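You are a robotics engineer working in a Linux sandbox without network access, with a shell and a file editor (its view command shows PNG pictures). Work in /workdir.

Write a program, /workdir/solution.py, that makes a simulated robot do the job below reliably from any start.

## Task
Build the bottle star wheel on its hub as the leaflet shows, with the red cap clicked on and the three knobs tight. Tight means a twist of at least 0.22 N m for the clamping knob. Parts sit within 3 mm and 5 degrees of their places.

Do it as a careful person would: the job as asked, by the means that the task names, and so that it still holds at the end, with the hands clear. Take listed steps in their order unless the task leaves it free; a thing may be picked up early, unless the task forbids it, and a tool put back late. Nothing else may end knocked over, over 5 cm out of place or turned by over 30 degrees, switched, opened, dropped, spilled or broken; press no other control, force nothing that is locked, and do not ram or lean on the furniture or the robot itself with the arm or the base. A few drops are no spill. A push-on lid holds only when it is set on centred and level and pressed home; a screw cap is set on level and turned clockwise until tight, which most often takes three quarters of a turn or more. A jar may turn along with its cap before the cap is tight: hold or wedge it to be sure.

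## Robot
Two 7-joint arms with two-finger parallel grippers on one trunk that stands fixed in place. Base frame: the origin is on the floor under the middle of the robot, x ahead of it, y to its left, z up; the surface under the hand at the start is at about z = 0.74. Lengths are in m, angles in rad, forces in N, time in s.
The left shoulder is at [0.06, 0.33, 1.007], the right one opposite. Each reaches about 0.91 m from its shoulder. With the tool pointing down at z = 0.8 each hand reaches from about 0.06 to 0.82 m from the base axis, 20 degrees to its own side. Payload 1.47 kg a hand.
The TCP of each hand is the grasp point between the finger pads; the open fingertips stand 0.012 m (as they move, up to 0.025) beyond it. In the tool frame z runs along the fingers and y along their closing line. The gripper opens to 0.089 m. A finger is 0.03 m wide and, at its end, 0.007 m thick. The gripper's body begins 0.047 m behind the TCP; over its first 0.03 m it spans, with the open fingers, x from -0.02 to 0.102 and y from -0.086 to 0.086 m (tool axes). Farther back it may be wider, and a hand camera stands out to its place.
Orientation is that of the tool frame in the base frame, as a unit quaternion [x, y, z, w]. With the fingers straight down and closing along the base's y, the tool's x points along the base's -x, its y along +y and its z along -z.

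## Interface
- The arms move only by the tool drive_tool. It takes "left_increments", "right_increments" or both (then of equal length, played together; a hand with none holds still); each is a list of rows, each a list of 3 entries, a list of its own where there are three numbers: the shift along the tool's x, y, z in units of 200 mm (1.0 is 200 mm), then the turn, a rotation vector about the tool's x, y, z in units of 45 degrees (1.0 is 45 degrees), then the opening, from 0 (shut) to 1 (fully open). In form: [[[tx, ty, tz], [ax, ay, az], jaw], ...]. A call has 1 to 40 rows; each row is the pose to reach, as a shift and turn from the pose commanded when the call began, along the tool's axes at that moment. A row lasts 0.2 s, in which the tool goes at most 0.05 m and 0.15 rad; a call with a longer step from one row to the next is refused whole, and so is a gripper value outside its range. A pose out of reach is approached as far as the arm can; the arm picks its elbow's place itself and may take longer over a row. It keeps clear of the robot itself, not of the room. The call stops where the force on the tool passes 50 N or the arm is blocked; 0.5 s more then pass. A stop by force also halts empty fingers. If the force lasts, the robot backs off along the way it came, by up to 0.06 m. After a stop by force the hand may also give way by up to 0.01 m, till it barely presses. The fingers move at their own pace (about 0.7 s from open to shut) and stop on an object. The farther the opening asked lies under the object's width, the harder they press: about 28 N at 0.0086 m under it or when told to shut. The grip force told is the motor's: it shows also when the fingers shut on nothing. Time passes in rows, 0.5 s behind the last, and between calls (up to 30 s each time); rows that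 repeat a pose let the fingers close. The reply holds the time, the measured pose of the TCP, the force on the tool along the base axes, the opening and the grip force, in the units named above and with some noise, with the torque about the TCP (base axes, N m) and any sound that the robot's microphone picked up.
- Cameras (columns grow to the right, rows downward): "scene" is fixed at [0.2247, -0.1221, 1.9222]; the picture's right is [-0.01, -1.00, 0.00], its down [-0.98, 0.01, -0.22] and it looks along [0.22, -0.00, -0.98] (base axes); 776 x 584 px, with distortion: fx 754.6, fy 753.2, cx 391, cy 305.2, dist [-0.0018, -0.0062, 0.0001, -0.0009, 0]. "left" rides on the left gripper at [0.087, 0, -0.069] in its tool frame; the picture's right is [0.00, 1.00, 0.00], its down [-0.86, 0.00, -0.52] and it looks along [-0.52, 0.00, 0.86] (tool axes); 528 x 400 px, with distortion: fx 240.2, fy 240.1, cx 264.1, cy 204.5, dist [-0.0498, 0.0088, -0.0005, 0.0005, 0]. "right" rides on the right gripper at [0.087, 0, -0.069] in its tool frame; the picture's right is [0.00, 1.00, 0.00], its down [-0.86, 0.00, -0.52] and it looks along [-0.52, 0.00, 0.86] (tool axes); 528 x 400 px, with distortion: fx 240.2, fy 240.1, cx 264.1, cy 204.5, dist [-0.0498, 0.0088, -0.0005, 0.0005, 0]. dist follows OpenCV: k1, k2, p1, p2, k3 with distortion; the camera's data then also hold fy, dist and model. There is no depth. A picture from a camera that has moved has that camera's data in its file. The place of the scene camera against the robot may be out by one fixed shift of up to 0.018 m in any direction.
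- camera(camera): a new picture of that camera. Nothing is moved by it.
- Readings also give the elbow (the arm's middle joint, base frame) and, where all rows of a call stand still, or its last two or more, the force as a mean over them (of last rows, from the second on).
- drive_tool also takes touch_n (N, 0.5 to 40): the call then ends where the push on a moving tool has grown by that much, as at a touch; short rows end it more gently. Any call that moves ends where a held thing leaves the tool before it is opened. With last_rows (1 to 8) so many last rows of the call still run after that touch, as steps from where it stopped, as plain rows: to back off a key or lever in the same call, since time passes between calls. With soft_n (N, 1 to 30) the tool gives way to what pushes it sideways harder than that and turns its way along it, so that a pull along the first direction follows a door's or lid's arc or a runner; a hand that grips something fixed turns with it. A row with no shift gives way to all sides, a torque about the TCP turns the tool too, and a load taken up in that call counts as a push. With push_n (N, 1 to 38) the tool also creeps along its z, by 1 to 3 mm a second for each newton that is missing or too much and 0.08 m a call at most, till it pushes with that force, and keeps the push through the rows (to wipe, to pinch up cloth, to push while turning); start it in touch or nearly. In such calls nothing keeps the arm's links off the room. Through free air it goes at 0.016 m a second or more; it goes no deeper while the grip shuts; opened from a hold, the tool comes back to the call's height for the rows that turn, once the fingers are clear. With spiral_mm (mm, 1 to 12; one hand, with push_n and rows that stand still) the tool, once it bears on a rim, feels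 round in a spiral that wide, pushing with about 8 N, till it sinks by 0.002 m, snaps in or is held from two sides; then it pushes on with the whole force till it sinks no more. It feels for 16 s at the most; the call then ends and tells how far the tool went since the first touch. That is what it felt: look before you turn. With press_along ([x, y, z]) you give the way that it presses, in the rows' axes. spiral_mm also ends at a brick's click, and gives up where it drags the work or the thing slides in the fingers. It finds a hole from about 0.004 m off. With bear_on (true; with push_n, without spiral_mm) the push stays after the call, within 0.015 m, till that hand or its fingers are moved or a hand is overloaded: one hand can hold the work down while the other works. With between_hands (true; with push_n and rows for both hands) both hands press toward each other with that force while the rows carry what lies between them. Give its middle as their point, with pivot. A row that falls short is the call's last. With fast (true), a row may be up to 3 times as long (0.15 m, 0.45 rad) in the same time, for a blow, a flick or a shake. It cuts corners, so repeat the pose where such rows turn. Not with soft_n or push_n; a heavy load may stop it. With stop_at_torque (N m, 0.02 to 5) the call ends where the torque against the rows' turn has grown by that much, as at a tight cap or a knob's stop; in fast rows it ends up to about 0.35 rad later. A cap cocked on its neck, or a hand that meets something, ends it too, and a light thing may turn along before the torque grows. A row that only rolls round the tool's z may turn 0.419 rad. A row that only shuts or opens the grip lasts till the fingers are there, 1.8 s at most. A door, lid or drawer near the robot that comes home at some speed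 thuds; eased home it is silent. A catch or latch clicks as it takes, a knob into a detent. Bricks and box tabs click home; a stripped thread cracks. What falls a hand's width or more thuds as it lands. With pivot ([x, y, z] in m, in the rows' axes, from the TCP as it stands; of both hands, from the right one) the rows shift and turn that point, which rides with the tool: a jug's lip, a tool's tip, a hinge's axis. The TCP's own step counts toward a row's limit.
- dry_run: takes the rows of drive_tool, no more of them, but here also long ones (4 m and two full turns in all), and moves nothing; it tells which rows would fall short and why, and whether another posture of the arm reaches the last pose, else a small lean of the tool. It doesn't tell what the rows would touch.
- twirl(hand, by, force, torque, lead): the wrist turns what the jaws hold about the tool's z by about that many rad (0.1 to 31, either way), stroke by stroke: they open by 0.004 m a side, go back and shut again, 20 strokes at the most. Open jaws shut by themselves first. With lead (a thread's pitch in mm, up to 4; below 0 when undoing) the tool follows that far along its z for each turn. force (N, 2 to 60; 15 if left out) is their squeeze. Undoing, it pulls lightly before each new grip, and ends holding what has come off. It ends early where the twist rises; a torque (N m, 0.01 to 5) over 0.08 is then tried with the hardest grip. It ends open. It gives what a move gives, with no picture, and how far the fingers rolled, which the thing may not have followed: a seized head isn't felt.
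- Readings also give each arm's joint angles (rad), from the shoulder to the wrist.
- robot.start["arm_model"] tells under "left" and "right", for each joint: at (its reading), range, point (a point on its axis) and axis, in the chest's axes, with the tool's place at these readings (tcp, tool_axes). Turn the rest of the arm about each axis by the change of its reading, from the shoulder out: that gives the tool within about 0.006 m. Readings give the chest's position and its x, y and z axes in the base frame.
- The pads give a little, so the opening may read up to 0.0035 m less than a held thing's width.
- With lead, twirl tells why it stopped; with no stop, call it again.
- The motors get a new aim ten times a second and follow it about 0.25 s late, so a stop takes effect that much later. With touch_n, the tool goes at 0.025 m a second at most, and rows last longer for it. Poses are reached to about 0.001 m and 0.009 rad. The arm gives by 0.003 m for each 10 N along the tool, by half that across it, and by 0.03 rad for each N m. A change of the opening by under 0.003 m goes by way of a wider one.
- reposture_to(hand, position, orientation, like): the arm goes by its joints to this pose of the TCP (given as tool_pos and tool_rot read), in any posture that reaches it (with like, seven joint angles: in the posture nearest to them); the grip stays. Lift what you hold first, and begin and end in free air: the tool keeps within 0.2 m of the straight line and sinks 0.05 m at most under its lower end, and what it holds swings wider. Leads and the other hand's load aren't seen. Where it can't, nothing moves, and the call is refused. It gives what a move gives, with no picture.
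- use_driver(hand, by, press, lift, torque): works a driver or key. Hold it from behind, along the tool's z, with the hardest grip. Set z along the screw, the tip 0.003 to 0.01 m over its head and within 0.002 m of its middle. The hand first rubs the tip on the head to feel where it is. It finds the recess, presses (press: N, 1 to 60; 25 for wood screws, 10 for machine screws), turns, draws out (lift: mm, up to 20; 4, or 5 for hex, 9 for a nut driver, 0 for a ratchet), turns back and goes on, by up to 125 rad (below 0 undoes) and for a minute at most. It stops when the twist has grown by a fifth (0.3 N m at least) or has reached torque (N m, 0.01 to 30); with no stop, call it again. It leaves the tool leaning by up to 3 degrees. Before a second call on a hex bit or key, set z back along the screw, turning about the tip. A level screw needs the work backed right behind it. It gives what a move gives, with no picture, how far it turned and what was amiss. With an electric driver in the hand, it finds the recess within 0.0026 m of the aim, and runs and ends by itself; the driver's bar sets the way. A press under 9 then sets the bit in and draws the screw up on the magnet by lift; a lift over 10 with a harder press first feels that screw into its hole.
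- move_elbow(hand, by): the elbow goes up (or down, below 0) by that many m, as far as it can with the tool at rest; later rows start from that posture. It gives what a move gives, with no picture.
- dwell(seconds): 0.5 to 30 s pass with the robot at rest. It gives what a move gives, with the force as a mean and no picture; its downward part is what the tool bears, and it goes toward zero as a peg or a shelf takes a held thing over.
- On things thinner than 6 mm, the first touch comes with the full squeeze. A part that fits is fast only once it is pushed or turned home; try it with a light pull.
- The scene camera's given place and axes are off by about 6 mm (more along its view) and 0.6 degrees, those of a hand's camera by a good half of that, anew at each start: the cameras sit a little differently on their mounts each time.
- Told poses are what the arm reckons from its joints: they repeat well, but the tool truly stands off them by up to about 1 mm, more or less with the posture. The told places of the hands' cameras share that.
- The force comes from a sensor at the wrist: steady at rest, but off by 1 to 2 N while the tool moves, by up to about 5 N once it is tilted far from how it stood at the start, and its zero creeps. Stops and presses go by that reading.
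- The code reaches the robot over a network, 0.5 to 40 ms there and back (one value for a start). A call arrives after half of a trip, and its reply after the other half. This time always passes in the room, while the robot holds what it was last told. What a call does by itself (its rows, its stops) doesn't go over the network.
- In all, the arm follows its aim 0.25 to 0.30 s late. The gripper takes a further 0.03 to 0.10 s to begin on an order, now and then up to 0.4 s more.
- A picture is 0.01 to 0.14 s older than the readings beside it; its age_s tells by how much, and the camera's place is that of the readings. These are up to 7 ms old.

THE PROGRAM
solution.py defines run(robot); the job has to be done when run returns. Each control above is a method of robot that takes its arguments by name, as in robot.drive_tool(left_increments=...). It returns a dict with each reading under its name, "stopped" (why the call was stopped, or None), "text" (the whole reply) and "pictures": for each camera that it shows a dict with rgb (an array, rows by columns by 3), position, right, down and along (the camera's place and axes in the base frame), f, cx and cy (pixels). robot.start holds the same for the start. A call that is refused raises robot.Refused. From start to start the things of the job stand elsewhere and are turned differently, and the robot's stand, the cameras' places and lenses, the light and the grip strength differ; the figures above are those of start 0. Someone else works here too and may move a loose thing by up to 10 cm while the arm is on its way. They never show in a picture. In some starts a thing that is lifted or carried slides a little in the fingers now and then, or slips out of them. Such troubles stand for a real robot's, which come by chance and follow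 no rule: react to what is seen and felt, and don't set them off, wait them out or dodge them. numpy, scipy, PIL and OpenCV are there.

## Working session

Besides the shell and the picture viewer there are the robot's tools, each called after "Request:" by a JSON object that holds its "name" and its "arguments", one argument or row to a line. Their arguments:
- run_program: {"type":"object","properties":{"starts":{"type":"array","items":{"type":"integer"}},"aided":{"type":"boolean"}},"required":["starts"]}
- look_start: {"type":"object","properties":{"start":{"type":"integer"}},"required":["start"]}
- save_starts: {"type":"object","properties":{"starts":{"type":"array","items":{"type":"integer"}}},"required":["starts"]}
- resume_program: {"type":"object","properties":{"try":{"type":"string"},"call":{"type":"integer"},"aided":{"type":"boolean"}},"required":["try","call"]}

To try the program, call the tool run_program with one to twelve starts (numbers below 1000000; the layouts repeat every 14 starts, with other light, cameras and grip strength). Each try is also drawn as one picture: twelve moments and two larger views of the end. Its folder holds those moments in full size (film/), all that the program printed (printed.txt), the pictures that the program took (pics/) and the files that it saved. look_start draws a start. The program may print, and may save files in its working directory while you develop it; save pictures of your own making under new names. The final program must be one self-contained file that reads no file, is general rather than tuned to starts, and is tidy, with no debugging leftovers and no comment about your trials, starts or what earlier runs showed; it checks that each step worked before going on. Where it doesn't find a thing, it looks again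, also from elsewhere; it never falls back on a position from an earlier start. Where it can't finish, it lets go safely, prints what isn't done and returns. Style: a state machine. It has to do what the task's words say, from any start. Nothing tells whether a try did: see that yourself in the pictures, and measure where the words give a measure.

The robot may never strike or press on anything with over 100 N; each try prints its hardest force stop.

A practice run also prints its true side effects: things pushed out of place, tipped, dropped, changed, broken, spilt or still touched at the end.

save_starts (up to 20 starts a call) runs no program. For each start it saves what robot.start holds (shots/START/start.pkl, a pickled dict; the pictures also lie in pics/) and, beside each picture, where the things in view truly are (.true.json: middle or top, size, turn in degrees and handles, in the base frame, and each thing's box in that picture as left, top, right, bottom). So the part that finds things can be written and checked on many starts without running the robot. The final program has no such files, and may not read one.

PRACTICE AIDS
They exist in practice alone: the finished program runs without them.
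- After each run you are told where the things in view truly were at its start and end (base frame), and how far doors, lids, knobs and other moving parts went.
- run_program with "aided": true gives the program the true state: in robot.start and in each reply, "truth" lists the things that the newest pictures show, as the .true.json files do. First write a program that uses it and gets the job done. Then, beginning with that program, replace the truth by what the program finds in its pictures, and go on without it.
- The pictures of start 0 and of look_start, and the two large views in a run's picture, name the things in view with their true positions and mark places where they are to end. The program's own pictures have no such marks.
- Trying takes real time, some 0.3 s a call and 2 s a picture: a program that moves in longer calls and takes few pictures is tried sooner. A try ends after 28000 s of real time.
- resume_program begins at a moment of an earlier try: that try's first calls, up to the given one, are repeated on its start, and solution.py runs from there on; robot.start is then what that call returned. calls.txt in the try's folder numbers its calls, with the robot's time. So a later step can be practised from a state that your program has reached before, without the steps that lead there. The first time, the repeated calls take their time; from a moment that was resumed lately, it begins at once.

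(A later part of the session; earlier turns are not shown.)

```bash
cd /workdir && cat dev/src/50_build.py
```

```text
# ---------------------------------------------------------------- the state machine

MOST_SETBACKS = 10     # since a part was last fitted
MOST_MOVES = 30        # likewise
MOST_SURVEYS = 10
PAD_MIDDLE = frame((0, 0, 0.018))     # where the fingers squeeze a part, along the tool's axes
KNOB_TORQUE = 0.35     # N m, safely over the 0.22 that count as tight
KNOB_PITCH = 1.5       # mm


def grip_doubt(tool, pose, spreads):
    """A prior for a held thing, from spreads along and about the tool's axes in mm and degrees."""
    back, lever = tool[:3, :3].T, (tool @ PAD_MIDDLE - pose)[:3, 3]
    link = np.block([[back, back @ np.cross(lever, np.eye(3))], [np.zeros((3, 3)), back]])
    return link.T @ np.diag(1 / (np.array(spreads) * ([MM] * 3 + [DEG] * 3)) ** 2) @ link


class Builder:
    """Each state is a method that does one step, checks it and returns the next state."""

    def __init__(self, robot):
        self.bench = Bench(robot)
        self.plan = self.load = self.source = None     # the move in hand, the part held, and where it lay
        self.surveys = self.setbacks = self.moves = 0

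    @property
    def arm(self):
        return self.bench.arms[0]

    def run(self, state):
        while state:
            try:
                DEV.note("==", state.__name__)  #dev
                state = state()
            except Exception as trouble:
                DEV.note("TROUBLE", trouble, "" if isinstance(trouble, Trouble) else _tb.format_exc())  #dev
                print(f"Setback: {trouble}.")
                self.setbacks += 1
                state = self.recover

    # -- finding and choosing

    def survey(self):
        if self.surveys == MOST_SURVEYS:
            return self.finish
        self.surveys += 1
        self.bench.survey(self.surveys - 1)
        return self.examine

    def examine(self):
        """A close look at each part that is doubtful or not upright, and wherever a missing one may be."""
        bench = self.bench
        for thing in [thing for thing in bench.things if thing.loose and thing.shape in SMALL]:
            if thing in bench.things and (thing.merit < SURE or lean(thing.pose) > 12 * DEG):
                DEV.note("examine", thing.shape.name, thing.pose, thing.merit)  #dev
                bench.find_again(thing)
        for spot in bench.unsure[:6]:
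            if bench.missing(SMALL):
                DEV.note("examine spot", spot, [s.name for s in bench.missing(SMALL)])  #dev
                bench.inspect(np.r_[spot, TABLE_Z])
        DEV.things("KNOWN", bench.things)  #dev
        return self.survey if bench.missing(PARTS) and self.surveys == 1 else self.choose

    def choose(self):
        bench, self.plan = self.bench, None
        DEV.snapshot(self)  #dev
        seats, self.moves = bench.seats(), self.moves + 1
        if not seats or self.moves > MOST_MOVES or len(bench.fitted) >= STOP_AFTER:
            return self.finish
        parts = [thing for thing in bench.things if thing.loose and thing.shape is seats[0].shape]
        if not parts:
            return self.survey
        for thing, seat in product(parts, seats):
            if seat.bears(thing) and thing.merit > SURE and thing.shape not in (CAP, KNOB):
                return self.fitted(thing, seat)
        self.plan = bench.planner(self.setbacks).next_move(seats)
        DEV.note("PLAN", self.plan.arm.hand, self.plan.thing.shape.name, self.plan.thing.pose, "->", self.plan.goal, "seat" if self.plan.seat else "table", "w", self.plan.width * 1e3, "droop", self.plan.droop / DEG, "tool", self.plan.thing.pose @ self.plan.hold, "tilt", np.degrees(np.arcsin((self.plan.thing.pose @ self.plan.hold)[2, 0])))  #dev
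        return self.approach

    def fitted(self, thing, seat):
        self.bench.count_as_fitted(thing, seat)
        self.plan, self.setbacks, self.moves = None, 0, 0
        return self.uncover if thing.shape is PLATE and self.source is not None else self.choose

    def uncover(self):
        """A star plate may have hidden the riser that it lay on."""
        if self.bench.missing([RISER, RISER]):
            self.bench.inspect(self.source[:3, 3], large=[RISER, RISER])
        return self.choose

    # -- taking a part

    def approach(self):
        """Goes over the part and makes sure of its place."""
        bench, plan = self.bench, self.plan
        arm, thing = plan.arm, plan.thing
        bench.use(arm)
        arm.jaw = (plan.opening + 0.03) / FULL_OPEN
        beside, *across = plan.lookout
        bench.travel(arm, beside, then=across + line(across[-1], thing.pose @ plan.hold, 0.02, 0.1) + plan.way)
        views, others = [arm.look()], bench.others(thing)
        if arm.drive(across + across[-1:]):
            raise Trouble(f"the hand met something over the {thing.shape.name}")
        views.append(arm.look())
        fits = [fit(thing.shape, thing.pose @ about("z", turn * DEG), views, others, doubt(3, 0.7, 5), (8, 4, 2))
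                for turn in (range(-30, 30, 10) if thing.shape is DISC else [0])]
        pose = max(fits, key=lambda entry: entry[1])[0]
        score, change = merit(thing.shape, pose, views[1:], others), twist_to(thing.pose, pose)
        DEV.note("  seen", change * 1e3, score, np.array([entry[1] for entry in fits]))  #dev
        if score < 0.33 or not possible(thing.shape, pose, [other for other in others if other.shape is thing.shape]):
            raise Trouble(f"the {thing.shape.name} is not where it was")
        thing.pose = pose
        lack = bench.room(thing).lack(apply(pose @ plan.hold, hand_points(plan.opening)), 0)
        as_planned = np.linalg.norm(change[:3]) < 0.005 and abs(change[5]) < 15 * DEG and lack < 2 * MM
        return self.grip if as_planned else self.choose

    def grip(self):
        plan, arm = self.plan, self.arm
        grip = plan.thing.pose @ plan.hold
        way = way_out(grip)
        arm.slide(shifted(grip, way * (arm.aim[2, 3] - grip[2, 3]) / way[2]), 0.01, rest=1, jaw=plan.opening)
        stopped = arm.slide(grip, 0.005, rest=1, touch_n=6)
        if plan.thing.shape is WASHER and apply(inverse(plan.hold), WASHER.middle)[2] > fingertip(plan.width) and not stopped:
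            arm.slide(shifted(grip, -UP * 0.006), 0.001, touch_n=3)     # down to what it lies on
        if stopped and arm.pose[2, 3] > grip[2, 3] + 1.5 * MM:
            DEV.feel("  blocked", arm, stopped)  #dev
            raise Trouble(f"the fingers met something on the way down to the {plan.thing.shape.name}")
        arm.set_jaws(0)
        DEV.feel("  gripped", arm, stopped)  #dev
        if not -0.005 < arm.opening - plan.width < 0.0045:
            raise Trouble(f"the fingers did not close on the {plan.thing.shape.name} as they should")
        landed = inverse(grip) @ arm.pose
        plan.hold = plan.hold @ frame(landed[:3, 3] * (1, 0, 1))
        self.load, self.source, self.bench.rig.heard = plan.thing, plan.thing.pose, ""
        if plan.thing.shape in (CAP, KNOB) and plan.seat and plan.seat.bears(plan.thing, plan.seat.entry):
            return self.press_cap if plan.thing.shape is CAP else self.screw_knob
        return self.tip_plate if plan.thing.shape is PLATE else self.lift

    def lift(self):
        plan, arm = self.plan, self.arm
        self.carry(line(arm.aim, shifted(arm.aim, UP * 0.03), 0.008, 0.1))
        self.measure_hold(arm.look(), (0.6, 0.5, 0.6, 0.4, 1.2, 0.7))
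        return self.align if plan.seat else self.set_down

    def carry(self, path, **options):
        stopped = self.arm.drive(path + path[-1:], **options)
        if stopped:
            DEV.feel("  carry", self.arm, stopped)  #dev
            raise Trouble(f"the {self.load.shape.name} was held up or lost on its way")

    def measure_hold(self, view, spreads=(0.3, 0.3, 0.4, 0.2, 0.5, 0.4)):
        """Finds how the part sits in the fingers; it may have slid or turned there."""
        plan, shape = self.plan, self.load.shape
        if self.arm.opening < plan.width - 0.006:
            raise Trouble(f"the {shape.name} slipped out of the fingers")
        held = inverse(plan.hold)
        guesses = [(view.tool @ held, spreads, 0.1)]
        guesses += [(shifted(view.tool @ PAD_MIDDLE @ about("y", turn * DEG) @ inverse(PAD_MIDDLE) @ held, -UP * drop * MM),
                     (2, 0.5, 4, 0.5, 10, 1.5), 0) for drop, turn in product((0, 6), (0, -15, 15))]
        found = []
        for guess, widths, bonus in guesses:
            pose, score = fit(shape, guess, [view], (), grip_doubt(view.tool, guess, widths), (6, 3, 2))
            found.append((score + bonus, pose))
            if found[0][0] > 0.72:
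                break
        score, pose = max(found, key=lambda entry: entry[0])
        DEV.note("  hold", twist_to(held, inverse(view.tool) @ pose) * 1e3, np.array([entry[0] for entry in found]))  #dev
        if score < 0.3:
            raise Trouble(f"the {shape.name} does not show in the fingers")
        self.load.pose, plan.hold = pose, inverse(pose) @ view.tool

    # -- setting a part down on the table

    def set_down(self):
        bench, plan, arm, thing = self.bench, self.plan, self.arm, self.load
        above = shifted(plan.goal, UP * 0.02) @ plan.hold
        bench.travel(arm, above, plan.points(), thing, then=[plan.goal @ plan.hold])
        with suppress(Trouble):
            self.measure_hold(arm.look())
        arm.slide(shifted(plan.goal, UP * 0.008) @ plan.hold, 0.01)
        stopped = arm.slide(shifted(plan.goal, -UP * 0.01) @ plan.hold, 0.002, touch_n=3)
        DEV.feel("  landed", arm, stopped)  #dev
        DEV.note("  above table", (arm.pose @ inverse(plan.hold))[2, 3] * 1e3 - plan.goal[2, 3] * 1e3)  #dev
        thing.moves += 1
        thing.pose = plan.goal
        if lean(thing.pose) > 12 * DEG:
            return self.look_again
        self.let_go()
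        views, others = [arm.look()], bench.others(thing)
        pose = fit(thing.shape, thing.pose, views, others, doubt(3, 0.5, 15, 0.7), (8, 4, 2))[0]
        score = merit(thing.shape, pose, views, others)
        DEV.note("  set down", twist_to(thing.pose, pose) * 1e3, score)  #dev
        if score < SURE:
            return self.look_again
        thing.pose = pose
        return self.choose

    def let_go(self):
        """Opens the fingers, and rises until they are clear of everything."""
        arm, self.load = self.arm, None
        arm.set_jaws(max(self.plan.opening, arm.opening))
        lack = self.bench.room().lack(apply(arm.aim, hand_points(self.plan.opening + 0.03)), 8)
        arm.slide(shifted(arm.aim, UP * max(lack + 0.012, 0.035)), 0.012)
        arm.drive([arm.aim] * 2, jaw=self.plan.opening + 0.03)

    # -- fitting a small part

    def align(self):
        """Brings the part over its seat."""
        bench, plan, arm = self.bench, self.plan, self.arm
        above = shifted(plan.goal, UP * (plan.seat.entry - plan.seat.drop + 0.008)) @ plan.hold
        bench.travel(arm, above, plan.points(), self.load, then=line(above, plan.goal @ plan.hold, 0.02, 0.1))
        return self.insert

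    def insert(self):
        """Measures the part and its seat in one picture, and lowers it; if it sticks, feels its way."""
        bench, plan, arm, shape = self.bench, self.plan, self.arm, self.load.shape
        depth = plan.seat.entry - plan.seat.drop
        for attempt in range(4):
            view = arm.look()
            self.measure_hold(view)
            correction = bench.correction([view], self.load)
            entry, goal = (correction @ shifted(plan.goal, UP * rise) @ plan.hold for rise in (depth + 0.003, 0))
            arm.settle(entry)
            stopped = arm.slide(shifted(arm.aim, (goal - entry)[:3, 3]), 0.004, rest=1, touch_n=8)
            DEV.feel("  inserted", arm, stopped)  #dev
            DEV.note("  short", twist_to(goal, arm.pose) * 1e3)  #dev
            allowed = {WASHER: 0.005, CAP: 0.007, KNOB: 0.009}.get(shape, 0.002)
            if arm.pose[2, 3] - goal[2, 3] > allowed and shape is not WASHER:
                if arm.pose[2, 3] - goal[2, 3] < depth - 0.006:
                    arm.push(18, 8, soft_n=3)
                elif attempt:
                    arm.push(10, 2, spiral_mm=3)
                DEV.note("  short", twist_to(goal, arm.pose) * 1e3)  #dev
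            seated = arm.pose[2, 3] - goal[2, 3] < allowed + 0.001
            if seated and shape is WASHER:
                with suppress(Trouble):
                    self.measure_hold(arm.look())
                held = arm.pose @ inverse(plan.hold)
                seated = lean(held) < 12 * DEG and held[2, 3] < plan.goal[2, 3] + 0.007
            if seated:
                return {CAP: self.press_cap, KNOB: self.screw_knob}.get(shape, self.release)
            self.carry(line(arm.aim, shifted(arm.aim, UP * (entry[2, 3] + 0.005 - arm.aim[2, 3])), 0.006, 0.1))
        raise Trouble(f"the {shape.name} does not go onto its seat")

    def release(self):
        self.plan.thing.pose = frame(self.plan.seat.pose[:3, 3], self.plan.goal[:3, :3])
        self.let_go()
        return self.check

    def press_cap(self):
        """Presses the cap until it clicks; if no click is heard, a light pull tells whether it is fast."""
        arm = self.arm
        for newtons in (25, 35):
            arm.push(newtons, 8)
            if any(sound in self.bench.rig.heard for sound in ("snap", "click")):
                return self.release
        if arm.slide(shifted(arm.aim, UP * 0.005), 0.001, touch_n=5):
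            return self.release
        raise Trouble("the red cap did not click on")

    def screw_knob(self):
        """Turns the knob till it is tight and down on its seat; if it binds higher up, backs it off."""
        plan, arm, seat = self.plan, self.arm, self.plan.seat.pose[:3, 3]
        plan.thing.pose, self.load, by = shifted(plan.goal, UP * 0.005), None, 10.4
        for _ in range(12):
            stopped = self.bench.rig.call("twirl", hand=arm.hand, by=by, force=20, torque=KNOB_TORQUE, lead=np.copysign(KNOB_PITCH, by))
            DEV.feel("  twirled", arm, stopped)  #dev
            arm.aim, by = arm.pose, 10.4
            arm.drive([arm.aim] * 2, jaw=plan.width + 0.018)
            top = tool_down(seat + UP * KNOB.height, heading(arm.pose) + np.pi)
            if "rose to the torque" in (stopped or ""):
                if self.feel_down_to(top) < 0.003:
                    self.let_go()
                    return self.fitted(plan.thing, plan.seat)
                by = -2 * np.pi
            arm.settle(shifted(top, UP * (fingertip(plan.width) - 0.0055)), 0.6 * MM)
        raise Trouble("the knob does not come tight on its seat")

    def feel_down_to(self, top):
        """How much higher than this pose the shut fingertips meet something."""
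        arm, opening, touch = self.arm, self.arm.opening, shifted(top, UP * fingertip(0))
        arm.slide(shifted(touch, UP * 0.016), 0.008, rest=1)
        arm.set_jaws(0)
        stopped = arm.slide(shifted(touch, -UP * 0.004), 0.0015, touch_n=4)
        height = arm.pose[2, 3] - touch[2, 3]
        DEV.feel("  felt top %.1f" % (height * 1e3), arm, stopped)  #dev
        arm.slide(shifted(touch, UP * 0.016), 0.008, rest=1)
        arm.set_jaws(opening)
        return height

    def check(self):
        """Sees that the part sits on its seat."""
        bench, thing = self.bench, self.plan.thing
        views, others = [self.arm.look()], bench.others(thing)
        for closer in (False, True):
            views = bench.views_round(thing.middle) if closer else views
            expected = bench.correction(views, thing) @ thing.pose
            pose = fit(thing.shape, expected, views, others, doubt(0.7, 1, 10, 2), (5, 3, 2))[0]
            score, error = merit(thing.shape, pose, views, others), twist_to(expected, pose)
            DEV.note("  CHECK", thing.shape.name, error * 1e3, score)  #dev
            if score > 0.33 and np.linalg.norm(error[:3]) < 0.0025 and np.linalg.norm(error[3:5]) < 4 * DEG:
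                return self.fitted(thing, self.plan.seat)
        raise Trouble(f"the {thing.shape.name} does not sit on its seat")

    # -- fitting a star plate

    def measure_swivel(self, swivels=None):
        """Finds how the plate sits in the fingers; gives how far it has swivelled there, if that shows."""
        plan, view, found = self.plan, self.arm.look(), []
        if self.arm.opening < 0.015:
            raise Trouble("the star plate slipped out of the fingers")
        for swivel in swivels or range(0, int(95 - plan.droop / DEG), 8):
            guess = view.tool @ inverse(plan.hold) @ drooped(swivel * DEG)
            found.append(fit(PLATE, guess, [view], (), grip_doubt(view.tool, guess, (4, 1, 4, 1, 8, 2)), (24, 12, 6, 3, 2)))
            if found[-1][1] > 0.55:
                break
        pose, score = max(found, key=lambda entry: entry[1])
        hold = inverse(pose) @ view.tool
        swivel = turn_of((hold @ inverse(plan.hold))[:3, :3])[1]
        DEV.note("  swivel", swivel / DEG, twist_to(plan.hold, drooped(swivel) @ hold) * 1e3, np.array([entry[1] for entry in found]), "op", self.arm.opening * 1e3)  #dev
        if score < 0.3:
            return None
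        self.load.pose, plan.hold = pose, drooped(swivel) @ hold
        return swivel

    def on_stud_tops(self):
        return shifted(self.plan.goal, UP * (TABLE_Z + STUD_TOP - self.plan.goal[2, 3]))

    def lay_plate(self, level, prop, least):
        """Brings the hanging plate over a place, sees how steeply it hangs, and levels it there on its prop."""
        bench, plan, arm = self.bench, self.plan, self.arm
        down, points = levelling(level, plan.hold, plan.droop, least, prop), hanging_points(plan.hold, plan.droop)
        over = shifted(down[0], UP * max(0, bench.room(self.load).height(down[0], points, 0) - down[0][2, 3]))
        bench.travel(arm, over, points, self.load, 0, line(over, down[0], 0.025, 0.1) + down, 0.6)
        for _ in range(3):
            swivel = self.measure_swivel()
            swivel = max(least, 85 * DEG - plan.droop if swivel is None else swivel + 5 * DEG)
            down = levelling(level, plan.hold, plan.droop, swivel, prop)
            over = shifted(down[0], UP * max(0, over[2, 3] - down[0][2, 3]))
            self.carry(line(arm.aim, over, 0.012, 0.06))
            if not arm.drive(line(over, down[0], 0.005, 0.1) + down[:1], touch_n=8):
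                return arm.drive(down + down[-1:], touch_n=12)
            DEV.feel("  plate met", arm)  #dev
            self.carry(line(arm.aim, over, 0.01, 0.1))
        raise Trouble("the star plate meets something on its way down")

    def tip_plate(self):
        self.carry(tipping(self.bench.room(self.load), self.source, self.plan.hold, self.plan.droop))
        self.measure_swivel()
        return self.level_plate

    def level_plate(self):
        stopped = self.lay_plate(self.on_stud_tops(), STUD_CIRCLE, 60 * DEG - self.plan.droop)
        if stopped:
            DEV.feel("  levelling", self.arm, stopped)  #dev
            raise Trouble("the star plate does not come level on the studs")
        return self.lower_plate

    def lower_plate(self):
        plan, arm = self.plan, self.arm
        for attempt in range(4):
            if self.measure_swivel((0, 4, -4, 8)) is None:
                raise Trouble("the star plate does not show in the fingers")
            entry, goal = shifted(self.on_stud_tops(), UP * MM) @ plan.hold, plan.goal @ plan.hold
            arm.settle(entry)
            stopped = arm.slide(shifted(arm.aim, (goal - entry)[:3, 3]), 0.004, rest=1, touch_n=12)
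            DEV.feel("  lowered", arm, stopped)  #dev
            DEV.note("  short", twist_to(goal, arm.pose) * 1e3)  #dev
            if arm.pose[2, 3] < (goal[2, 3] + 0.005 if attempt < 2 else entry[2, 3] - 0.016):
                return self.release
            self.carry(line(arm.aim, shifted(arm.aim, UP * (entry[2, 3] - arm.aim[2, 3])), 0.004, 0.1))
        raise Trouble("the star plate does not go onto the studs")

    # -- setbacks and the end

    def recover(self):
        """Frees the hand, and goes on with a new look at the part that was being handled."""
        if self.load:
            with suppress(Trouble):
                self.arm.set_jaws(0)
            if self.arm.opening > 0.002:
                return self.put_back
            self.load.pose, self.load = self.arm.pose @ inverse(self.plan.hold), None
        if self.setbacks > MOST_SETBACKS:
            return self.finish
        return self.look_again if self.plan else self.survey

    def put_back(self):
        """Returns the part to where it lay; a second time, or a plate on the studs, it lowers it in place."""
        plan, arm, thing = self.plan, self.arm, self.load
        source, self.source = self.source, None
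        thing.pose = arm.pose @ inverse(plan.hold)
        if source is not None and thing.shape is not PLATE:
            plan.goal, plan.seat = source, None
            return self.set_down
        if source is not None and not plan.seat.bears(thing, plan.seat.entry + 0.01):
            self.lay_plate(source, PLATE.radius, 0)
        else:
            self.load = None
            arm.slide(shifted(arm.aim, UP * (TABLE_Z - arm.aim[2, 3])), 0.005, touch_n=5)
        thing.pose = arm.pose @ inverse(plan.hold)
        return self.look_again

    def look_again(self):
        """Looks for the part round where it was last, and then over the whole table."""
        thing, fell = self.plan.thing, self.plan.thing.middle[2] > TABLE_Z + 0.06
        self.let_go()
        self.plan = None
        self.bench.find_again(thing)
        lost = self.bench.missing([thing.shape] * PARTS.count(thing.shape))
        return self.survey if lost or fell and thing.shape is PLATE else self.choose

    def finish(self):
        """Takes the hands out of the way, and tells how things stand."""
        bench = self.bench
        with suppress(Trouble):
            if self.plan:
                self.let_go()
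        for arm in bench.arms:
            with suppress(Trouble):
                bench.park(arm)
        left = Counter(shape.name for shape in PARTS) - Counter(thing.shape.name for thing in bench.fitted)
        print("Not fitted: " + ", ".join(f"{count} x {name}" for name, count in left.items()) if left else "The star wheel is built.")


def run(robot):
    builder = Builder(robot)
    builder.run(builder.survey)
```

```bash
cd /workdir && cat dev/src/20_vision.py
```

```text
# ---------------------------------------------------------------- pictures

CAMERA = frame((0.0868, 0, -0.0691), np.array([(0, 1, 0), (-0.8559, 0, -0.5171), (-0.5171, 0, 0.8559)]).T)
CHROMA = 2.0      # weight of a step in colour against a step in brightness
HUES = {"green": (-0.91, -0.42), "orange": (0.76, -0.65), "blue": (-0.55, 0.84),
        "red": (0.95, -0.31), "brass": (0.45, -0.89), "wood": (0.60, -0.80)}
PAINTS = ("unseen", "red", "brass", "orange", "wood", "green", "blue", "slate", "bright", "dark", "grey")


def fingertip(opening):
    """How far the fingertips stand beyond the TCP."""
    return np.sqrt(0.055 ** 2 - (opening / 2 - 0.009) ** 2) - 0.030


def gripper_boxes(opening):
    """The hand as boxes along the tool's axes: rows of middle and half size, fingers first."""
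    tip, inner = fingertip(opening), opening / 2
    boxes = []
    for side in (1, -1):
        for width, y0, y1, z0, z1 in ((0.0155, 0, 0.007, -0.011, 0), (0.016, 0, 0.014, -0.046, -0.011),
                                      (0.014, 0.002, 0.024, -0.058, -0.044), (0.009, 0, 0.038, -0.070, -0.054),
                                      (0.009, 0, 0.048, -0.095, -0.064)):
            boxes.append((0, side * (inner + (y0 + y1) / 2), tip + (z0 + z1) / 2, width, (y1 - y0) / 2, (z1 - z0) / 2))
    boxes += [(0, 0, -0.061, 0.026, 0.052, 0.015), (0, 0, -0.13, 0.038, 0.054, 0.055),
              (0, 0, -0.24, 0.05, 0.05, 0.06), (-0.045, 0, -0.098, 0.012, 0.02, 0.02),
              (0.088, 0, -0.079, 0.02, 0.02, 0.021), (0.055, 0, -0.105, 0.02, 0.008, 0.02)]
    return np.array(boxes)


class View:
    """One picture of a hand camera, with the pose that the tool had."""

    def __init__(self, picture, hand, opening, mounts, offset=0):
        self.hand, self.opening, self.mounts = hand, opening, mounts
        axes = np.array([picture["right"], picture["down"], picture["along"]]).T
        self.tool = frame(np.add(picture["position"], offset), Rotation.from_matrix(axes).as_matrix()) @ inverse(CAMERA)
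        self.focal = np.array([picture["f"], picture.get("fy", picture["f"])])
        self.centre = np.array([picture["cx"], picture["cy"]])
        self.lens = np.asarray(picture.get("dist", np.zeros(5)), float)
        self.rgb = np.ascontiguousarray(picture["rgb"])
        self.size = np.array(self.rgb.shape[1::-1])
        tones = cv2.cvtColor(self.rgb, cv2.COLOR_RGB2YCrCb).astype(np.float32)
        tones[..., 1:] = (tones[..., 1:] - 128) * CHROMA
        self.tones = cv2.GaussianBlur(tones, (0, 0), 0.7)
        self.clear = self._clear_of_hand()

    @property
    def camera(self):
        return self.tool @ self.mounts[self.hand]

    def _pixels(self, local):
        depth = np.maximum(local[..., 2], 1e-3)
        x, y = np.clip(local[..., 0] / depth, -2, 2), np.clip(local[..., 1] / depth, -2, 2)
        k1, k2, p1, p2, k3 = self.lens
        r2 = x * x + y * y
        gain = 1 + r2 * (k1 + r2 * (k2 + r2 * k3))
        bent = np.stack([x * gain + 2 * p1 * x * y + p2 * (r2 + 2 * x * x),
                         y * gain + p1 * (r2 + 2 * y * y) + 2 * p2 * x * y], -1)
        return bent * self.focal + self.centre

    def project(self, points):
        return self._pixels(apply(inverse(self.camera), points))

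    def rays(self, pixels):
        matrix = np.array([(self.focal[0], 0, self.centre[0]), (0, self.focal[1], self.centre[1]), (0, 0, 1)])
        flat = cv2.undistortPoints(np.asarray(pixels, float).reshape(-1, 1, 2), matrix, self.lens)[:, 0]
        return np.c_[flat, np.ones(len(flat))] @ self.camera[:3, :3].T

    def at_height(self, pixels, height):
        rays, eye = self.rays(pixels), self.camera[:3, 3]
        return eye + rays * (height - eye[2]) / np.minimum(rays[:, 2:], -1e-3)

    def _clear_of_hand(self):
        clear = np.ones(self.size[::-1], np.uint8)
        signs = np.array([(x, y, z) for x in (-1, 1) for y in (-1, 1) for z in (-1, 1)])
        for box in gripper_boxes(self.opening)[:11]:
            corners = apply(inverse(self.mounts[self.hand]), box[:3] + signs * (box[3:] + 1 * MM))
            hull = cv2.convexHull(self._pixels(corners).astype(np.int32))
            cv2.fillConvexPoly(clear, hull, 0)
        clear[[0, -1]] = 0
        clear[:, [0, -1]] = 0
        return cv2.erode(clear, np.ones((5, 5), np.uint8))

    def sample(self, image, pixels, how=cv2.INTER_LINEAR):
        flat = pixels.reshape(-1, 2).astype(np.float32)
        rows = np.zeros((-(-len(flat) // 1024) * 1024 or 1024, 2), np.float32)
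        rows[:len(flat)] = flat
        values = cv2.remap(image, rows.reshape(-1, 1024, 2), None, how, borderMode=cv2.BORDER_REPLICATE)
        return values.reshape(-1, *image.shape[2:])[:len(flat)].reshape(*pixels.shape[:-1], *image.shape[2:])

    def sees(self, pixels):
        return self.sample(self.clear, pixels, cv2.INTER_NEAREST) > 0

    @cached_property
    def paints(self):
        """Each pixel's number in PAINTS, with the grey of the table as the white balance."""
        rgb = cv2.GaussianBlur(self.rgb.astype(np.float32), (0, 0), 0.8)
        some = rgb[self.clear > 0][::7]
        top = some.max(1)
        grey = some[(top - some.min(1) < 0.25 * top) & (top > 30) & (top < 150)]
        balance = np.median(grey, 0) if len(grey) > 100 else np.float32(85)
        hue, depth, value = cv2.split(cv2.cvtColor(rgb / balance, cv2.COLOR_RGB2HSV))
        vivid = (depth > 0.25) & (depth * value > 0.15)
        golden = (hue > 40) & (depth > 0.5) | (hue > 33.5) & (depth > 0.62) & (rgb[..., 0] < 245)
        tests = [self.clear == 0, vivid & ((hue < 13) | (hue > 330)), vivid & golden & (hue < 75),
                 vivid & (hue < np.minimum(22 + 20 * depth, 36)) & (depth > 0.45), vivid & (hue < 75), vivid & (hue < 180),
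                 vivid & (depth > 0.42), (hue > 190) & (hue < 250) & (depth > 0.14) & (depth * value > 0.09),
                 value > 1.45, value < 0.58]
        return np.select(tests, range(len(tests)), len(tests)).astype(np.uint8)

    def painted(self, *names):
        return np.isin(self.paints, [PAINTS.index(name) for name in names])

    def _steps(self):
        """How clear a step runs through each pixel, in each of eight directions."""
        level = np.sqrt((cv2.blur(self.tones[..., 0], (7, 7)) + 10) / 100)
        right, down = (cv2.Sobel(self.tones, -1, *order, scale=0.125) for order in ((1, 0), (0, 1)))
        across = [np.linalg.norm(np.float32(np.cos(a)) * right + np.float32(np.sin(a)) * down, axis=2) / level
                  for a in np.arange(8) * np.pi / 8]
        inner = cv2.erode(self.clear, np.ones((3, 3), np.uint8))
        return [np.clip((across[k] - 0.7 * across[k - 4] - 1.5) / 6, 0, 1) * inner for k in range(8)]

    @cached_property
    def edges(self):
        """How clear a step runs through each pixel, in per cent."""
        return np.uint8(100 * np.max(self._steps(), 0))

    @cached_property
    def guides(self):
        """The steps in per cent, widened and set against the clutter round them, for a coarse search."""
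        wide = (cv2.GaussianBlur(cv2.dilate(step, np.ones((3, 3))), (0, 0), 1) for step in self._steps())
        return np.array([np.int8(100 * step - 70 * cv2.blur(step, (17, 17))) for step in wide])


# ---------------------------------------------------------------- fitting a model to edges

def hidden_by(things, points, eye):
    """Which points are hidden from the eye by any of the things."""
    hidden = np.zeros(len(points), bool)
    if not len(points):
        return hidden
    target = points.mean(0)
    spread = np.linalg.norm(points - target, axis=1).max()
    for thing in things:
        offset, ray = thing.middle - target, eye - target
        share = np.clip(offset @ ray / (ray @ ray), 0, 1)
        if np.linalg.norm(offset - share * ray) < thing.shape.reach + spread:
            back = inverse(thing.pose)
            hidden |= thing.shape.hides(apply(back, points), apply(back, eye))
    return hidden


class Outline:
    """The edges of a shape that show in a view, and the steps in the picture near each."""

    def __init__(self, shape, pose, view, others=(), reach=0):
        self.view, self.shape = view, shape
        eye = apply(inverse(pose), view.camera[:3, 3])
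        rows = shape.edges
        sight = unit(eye - rows[:, :3])
        first, second = (rows[:, 6:9] * sight).sum(1), (rows[:, 9:12] * sight).sum(1)
        rim = first * second < 0
        showing = rim | ((rows[:, 12] > 0) & (np.minimum(first, second) > 0.12))
        rows, rim, sight = rows[showing], rim[showing], sight[showing]
        outward = unit(rows[:, 6:9] + rows[:, 9:12])
        showing = ~shape.hides(rows[:, :3] + 0.1 * MM * outward, eye)
        points = apply(pose, rows[:, :3])
        pixels = view.project(points)
        along = view.project(apply(pose, rows[:, :3] + MM * rows[:, 3:6])) - pixels
        across = view.project(apply(pose, rows[:, :3] + MM * outward)) - pixels
        scale = view.focal[0] * MM / np.linalg.norm(eye)
        showing &= view.sees(pixels) & (np.linalg.norm(along, axis=1) > 0.25 * scale)
        showing[showing] = ~hidden_by(others, points[showing], view.camera[:3, 3])
        along = unit(along[showing])
        normals = np.c_[along[:, 1], -along[:, 0]]
        self.normals = normals * np.where((normals * across[showing]).sum(1) < 0, -1, 1)[:, None]
        self.points, self.pixels = rows[showing, :3], pixels[showing]
        if reach:
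            side = unit(np.cross(rows[showing, 3:6], sight[showing]))
            side *= np.sign((side * outward[showing]).sum(1))[:, None]
            beyond = self.points + side * 2.0 * MM / scale - 0.3 * sight[showing] * np.linalg.norm(eye)
            self.border = rim[showing] & ~shape.hides(beyond, eye)
            self._find_steps(along, shape.colour, reach)

    def _find_steps(self, along, colour, reach):
        """The three best steps across each edge: their offsets in pixels and their strengths."""
        offsets = np.arange(-reach - 1.5, reach + 1.6, 0.5)
        line = self.pixels[:, None] + offsets[:, None] * self.normals[:, None]
        tones = sum(self.view.sample(self.view.tones, line + k * along[:, None]) for k in (-1, 0, 1)) / 3
        change = (tones[:, 2:] - tones[:, :-2])
        level = np.sqrt((tones[..., 0].mean(1, keepdims=True) + 10) / 100)
        strength = np.linalg.norm(change, axis=2) / level
        if colour:
            fading = -(change[..., 1:] @ np.array(HUES[colour])) / level
            leaving = strength * np.clip(fading / 2.5, 0, 1)
            strength = np.where(self.border[:, None], leaving, strength)
        strength *= self.view.sees(line[:, 1:-1])
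        left, middle, right = strength[:, :-2], strength[:, 1:-1], strength[:, 2:]
        peaks = np.where((middle > left) & (middle >= right), middle, 0)
        best = np.argsort(-peaks, axis=1)[:, :3]
        left, middle, right, self.strengths = (np.take_along_axis(a, best, 1) for a in (left, middle, right, peaks))
        self.offsets = offsets[2:-2][best] + 0.25 * (left - right) / np.minimum(left - 2 * middle + right, -1e-6)

    def match(self, pose, width):
        """Residual in pixels and weight of each edge point at this pose."""
        moved = ((self.view.project(apply(pose, self.points)) - self.pixels) * self.normals).sum(1)
        residuals = self.offsets - moved[:, None]
        quality = np.clip((self.strengths - 2.0) / 8.0, 0, 1) * (1 + 0.3 * np.clip(self.strengths / 40, 0, 1)) / 1.3
        weights = quality / (1 + (residuals / width) ** 2) ** 2
        best = weights.argmax(1)[:, None]
        return np.take_along_axis(residuals, best, 1)[:, 0], np.take_along_axis(weights, best, 1)[:, 0]

    def slopes(self, pose):
        """Pixels across each edge per metre that its point moves."""
        camera = self.view.camera
        local = apply(inverse(camera) @ pose, self.points)
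        depth = local[:, 2:]
        flat = np.c_[self.normals, -(self.normals * local[:, :2] / depth).sum(1)]
        return flat * self.view.focal[0] / depth @ camera[:3, :3].T

    def equations(self, pose, width):
        """Normal equations for the twist of the shape, allowing for the arm's error and a blurred size."""
        residuals, weights = self.match(pose, width)
        slopes = self.slopes(pose)
        jacobian = np.c_[slopes, np.cross(self.points @ pose[:3, :3].T, slopes)]
        weights = weights / (1 + weights.sum() / 150) / 0.4 ** 2
        matrix = jacobian.T @ (jacobian * weights[:, None])
        depth = np.r_[apply(pose, self.shape.middle) - self.view.camera[:3, 3], 0, 0, 0] * 0.3 * MM / self.shape.reach
        spread = np.diag(np.array([0.15 * MM] * 3 + [0.001] * 3) ** 2) + np.outer(depth, depth)
        soften = np.linalg.inv(np.eye(6) + matrix @ spread)
        return soften @ matrix, soften @ jacobian.T @ (residuals * weights)


def doubt(shift, tilt, spin=None, height=None):
    """How firmly a fit is tied to its first pose, from spreads in mm and degrees."""
    spreads = [shift * MM, shift * MM, (height or shift) * MM, tilt * DEG, tilt * DEG, (spin or tilt) * DEG]
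    return np.diag(1 / np.array(spreads) ** 2)


def fit(shape, pose, views, others=(), prior=None, reaches=(6, 3, 2)):
    """Refines a pose on the edges in the views; gives the pose and the share of edges found."""
    start = pose
    prior = doubt(15, 20) if prior is None else prior
    for reach in reaches:
        outlines = [Outline(shape, pose, view, others, reach) for view in views]
        outlines = [o for o in outlines if len(o.points) > 5]
        for width in (reach, reach * 0.6, reach * 0.4, reach * 0.4):
            matrix, vector = prior.copy(), prior @ twist_to(pose, start)
            for outline in outlines:
                part = outline.equations(pose, width)
                matrix, vector = matrix + part[0], vector + part[1]
            pose = nudged(pose, np.linalg.solve(matrix, vector))
    return pose, agreement(outlines, pose)


def agreement(outlines, pose):
    weights = [o.match(pose, 1.5)[1] for o in outlines]
    return sum(w.sum() for w in weights) / (sum(len(w) for w in weights) + 10)


def calibrate(shape, pose, views, others=()):
    """Finds how the cameras really sit on the hands from views of one thing at rest."""
    mounts = views[0].mounts
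    hands = sorted({view.hand for view in views})
    size = 6 + 6 * len(hands)
    for reach in (9, 6, 3, 2, 2):
        outlines = [Outline(shape, pose, view, others, reach) for view in views]
        for width in (reach, reach * 0.6, reach * 0.4):
            matrix, vector = np.zeros((size, size)), np.zeros(size)
            matrix[:6, :6] = doubt(20, 20)
            for outline in outlines:
                view, k = outline.view, 6 + 6 * hands.index(outline.view.hand)
                axes, arm = view.tool[:3, :3], pose[:3, 3] - view.camera[:3, 3]
                link = np.zeros((6, size))
                link[:, :6] = np.eye(6)
                link[:3, k:k + 3] = link[3:, k + 3:k + 6] = -axes
                link[:3, k + 3:k + 6] = np.cross(arm, axes.T).T
                part = outline.equations(pose, width)
                matrix, vector = matrix + link.T @ part[0] @ link, vector + link.T @ part[1]
            for k, hand in zip(range(6, size, 6), hands):
                matrix[k:k + 6, k:k + 6] += doubt(3, 0.4)
                vector[k:k + 6] += doubt(3, 0.4) @ twist_to(mounts[hand], CAMERA)
            step = np.linalg.solve(matrix, vector)
            pose = nudged(pose, step[:6])
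            for k, hand in zip(range(6, size, 6), hands):
                mounts[hand] = nudged(mounts[hand], step[k:k + 6])
    return pose, agreement(outlines, pose)
```

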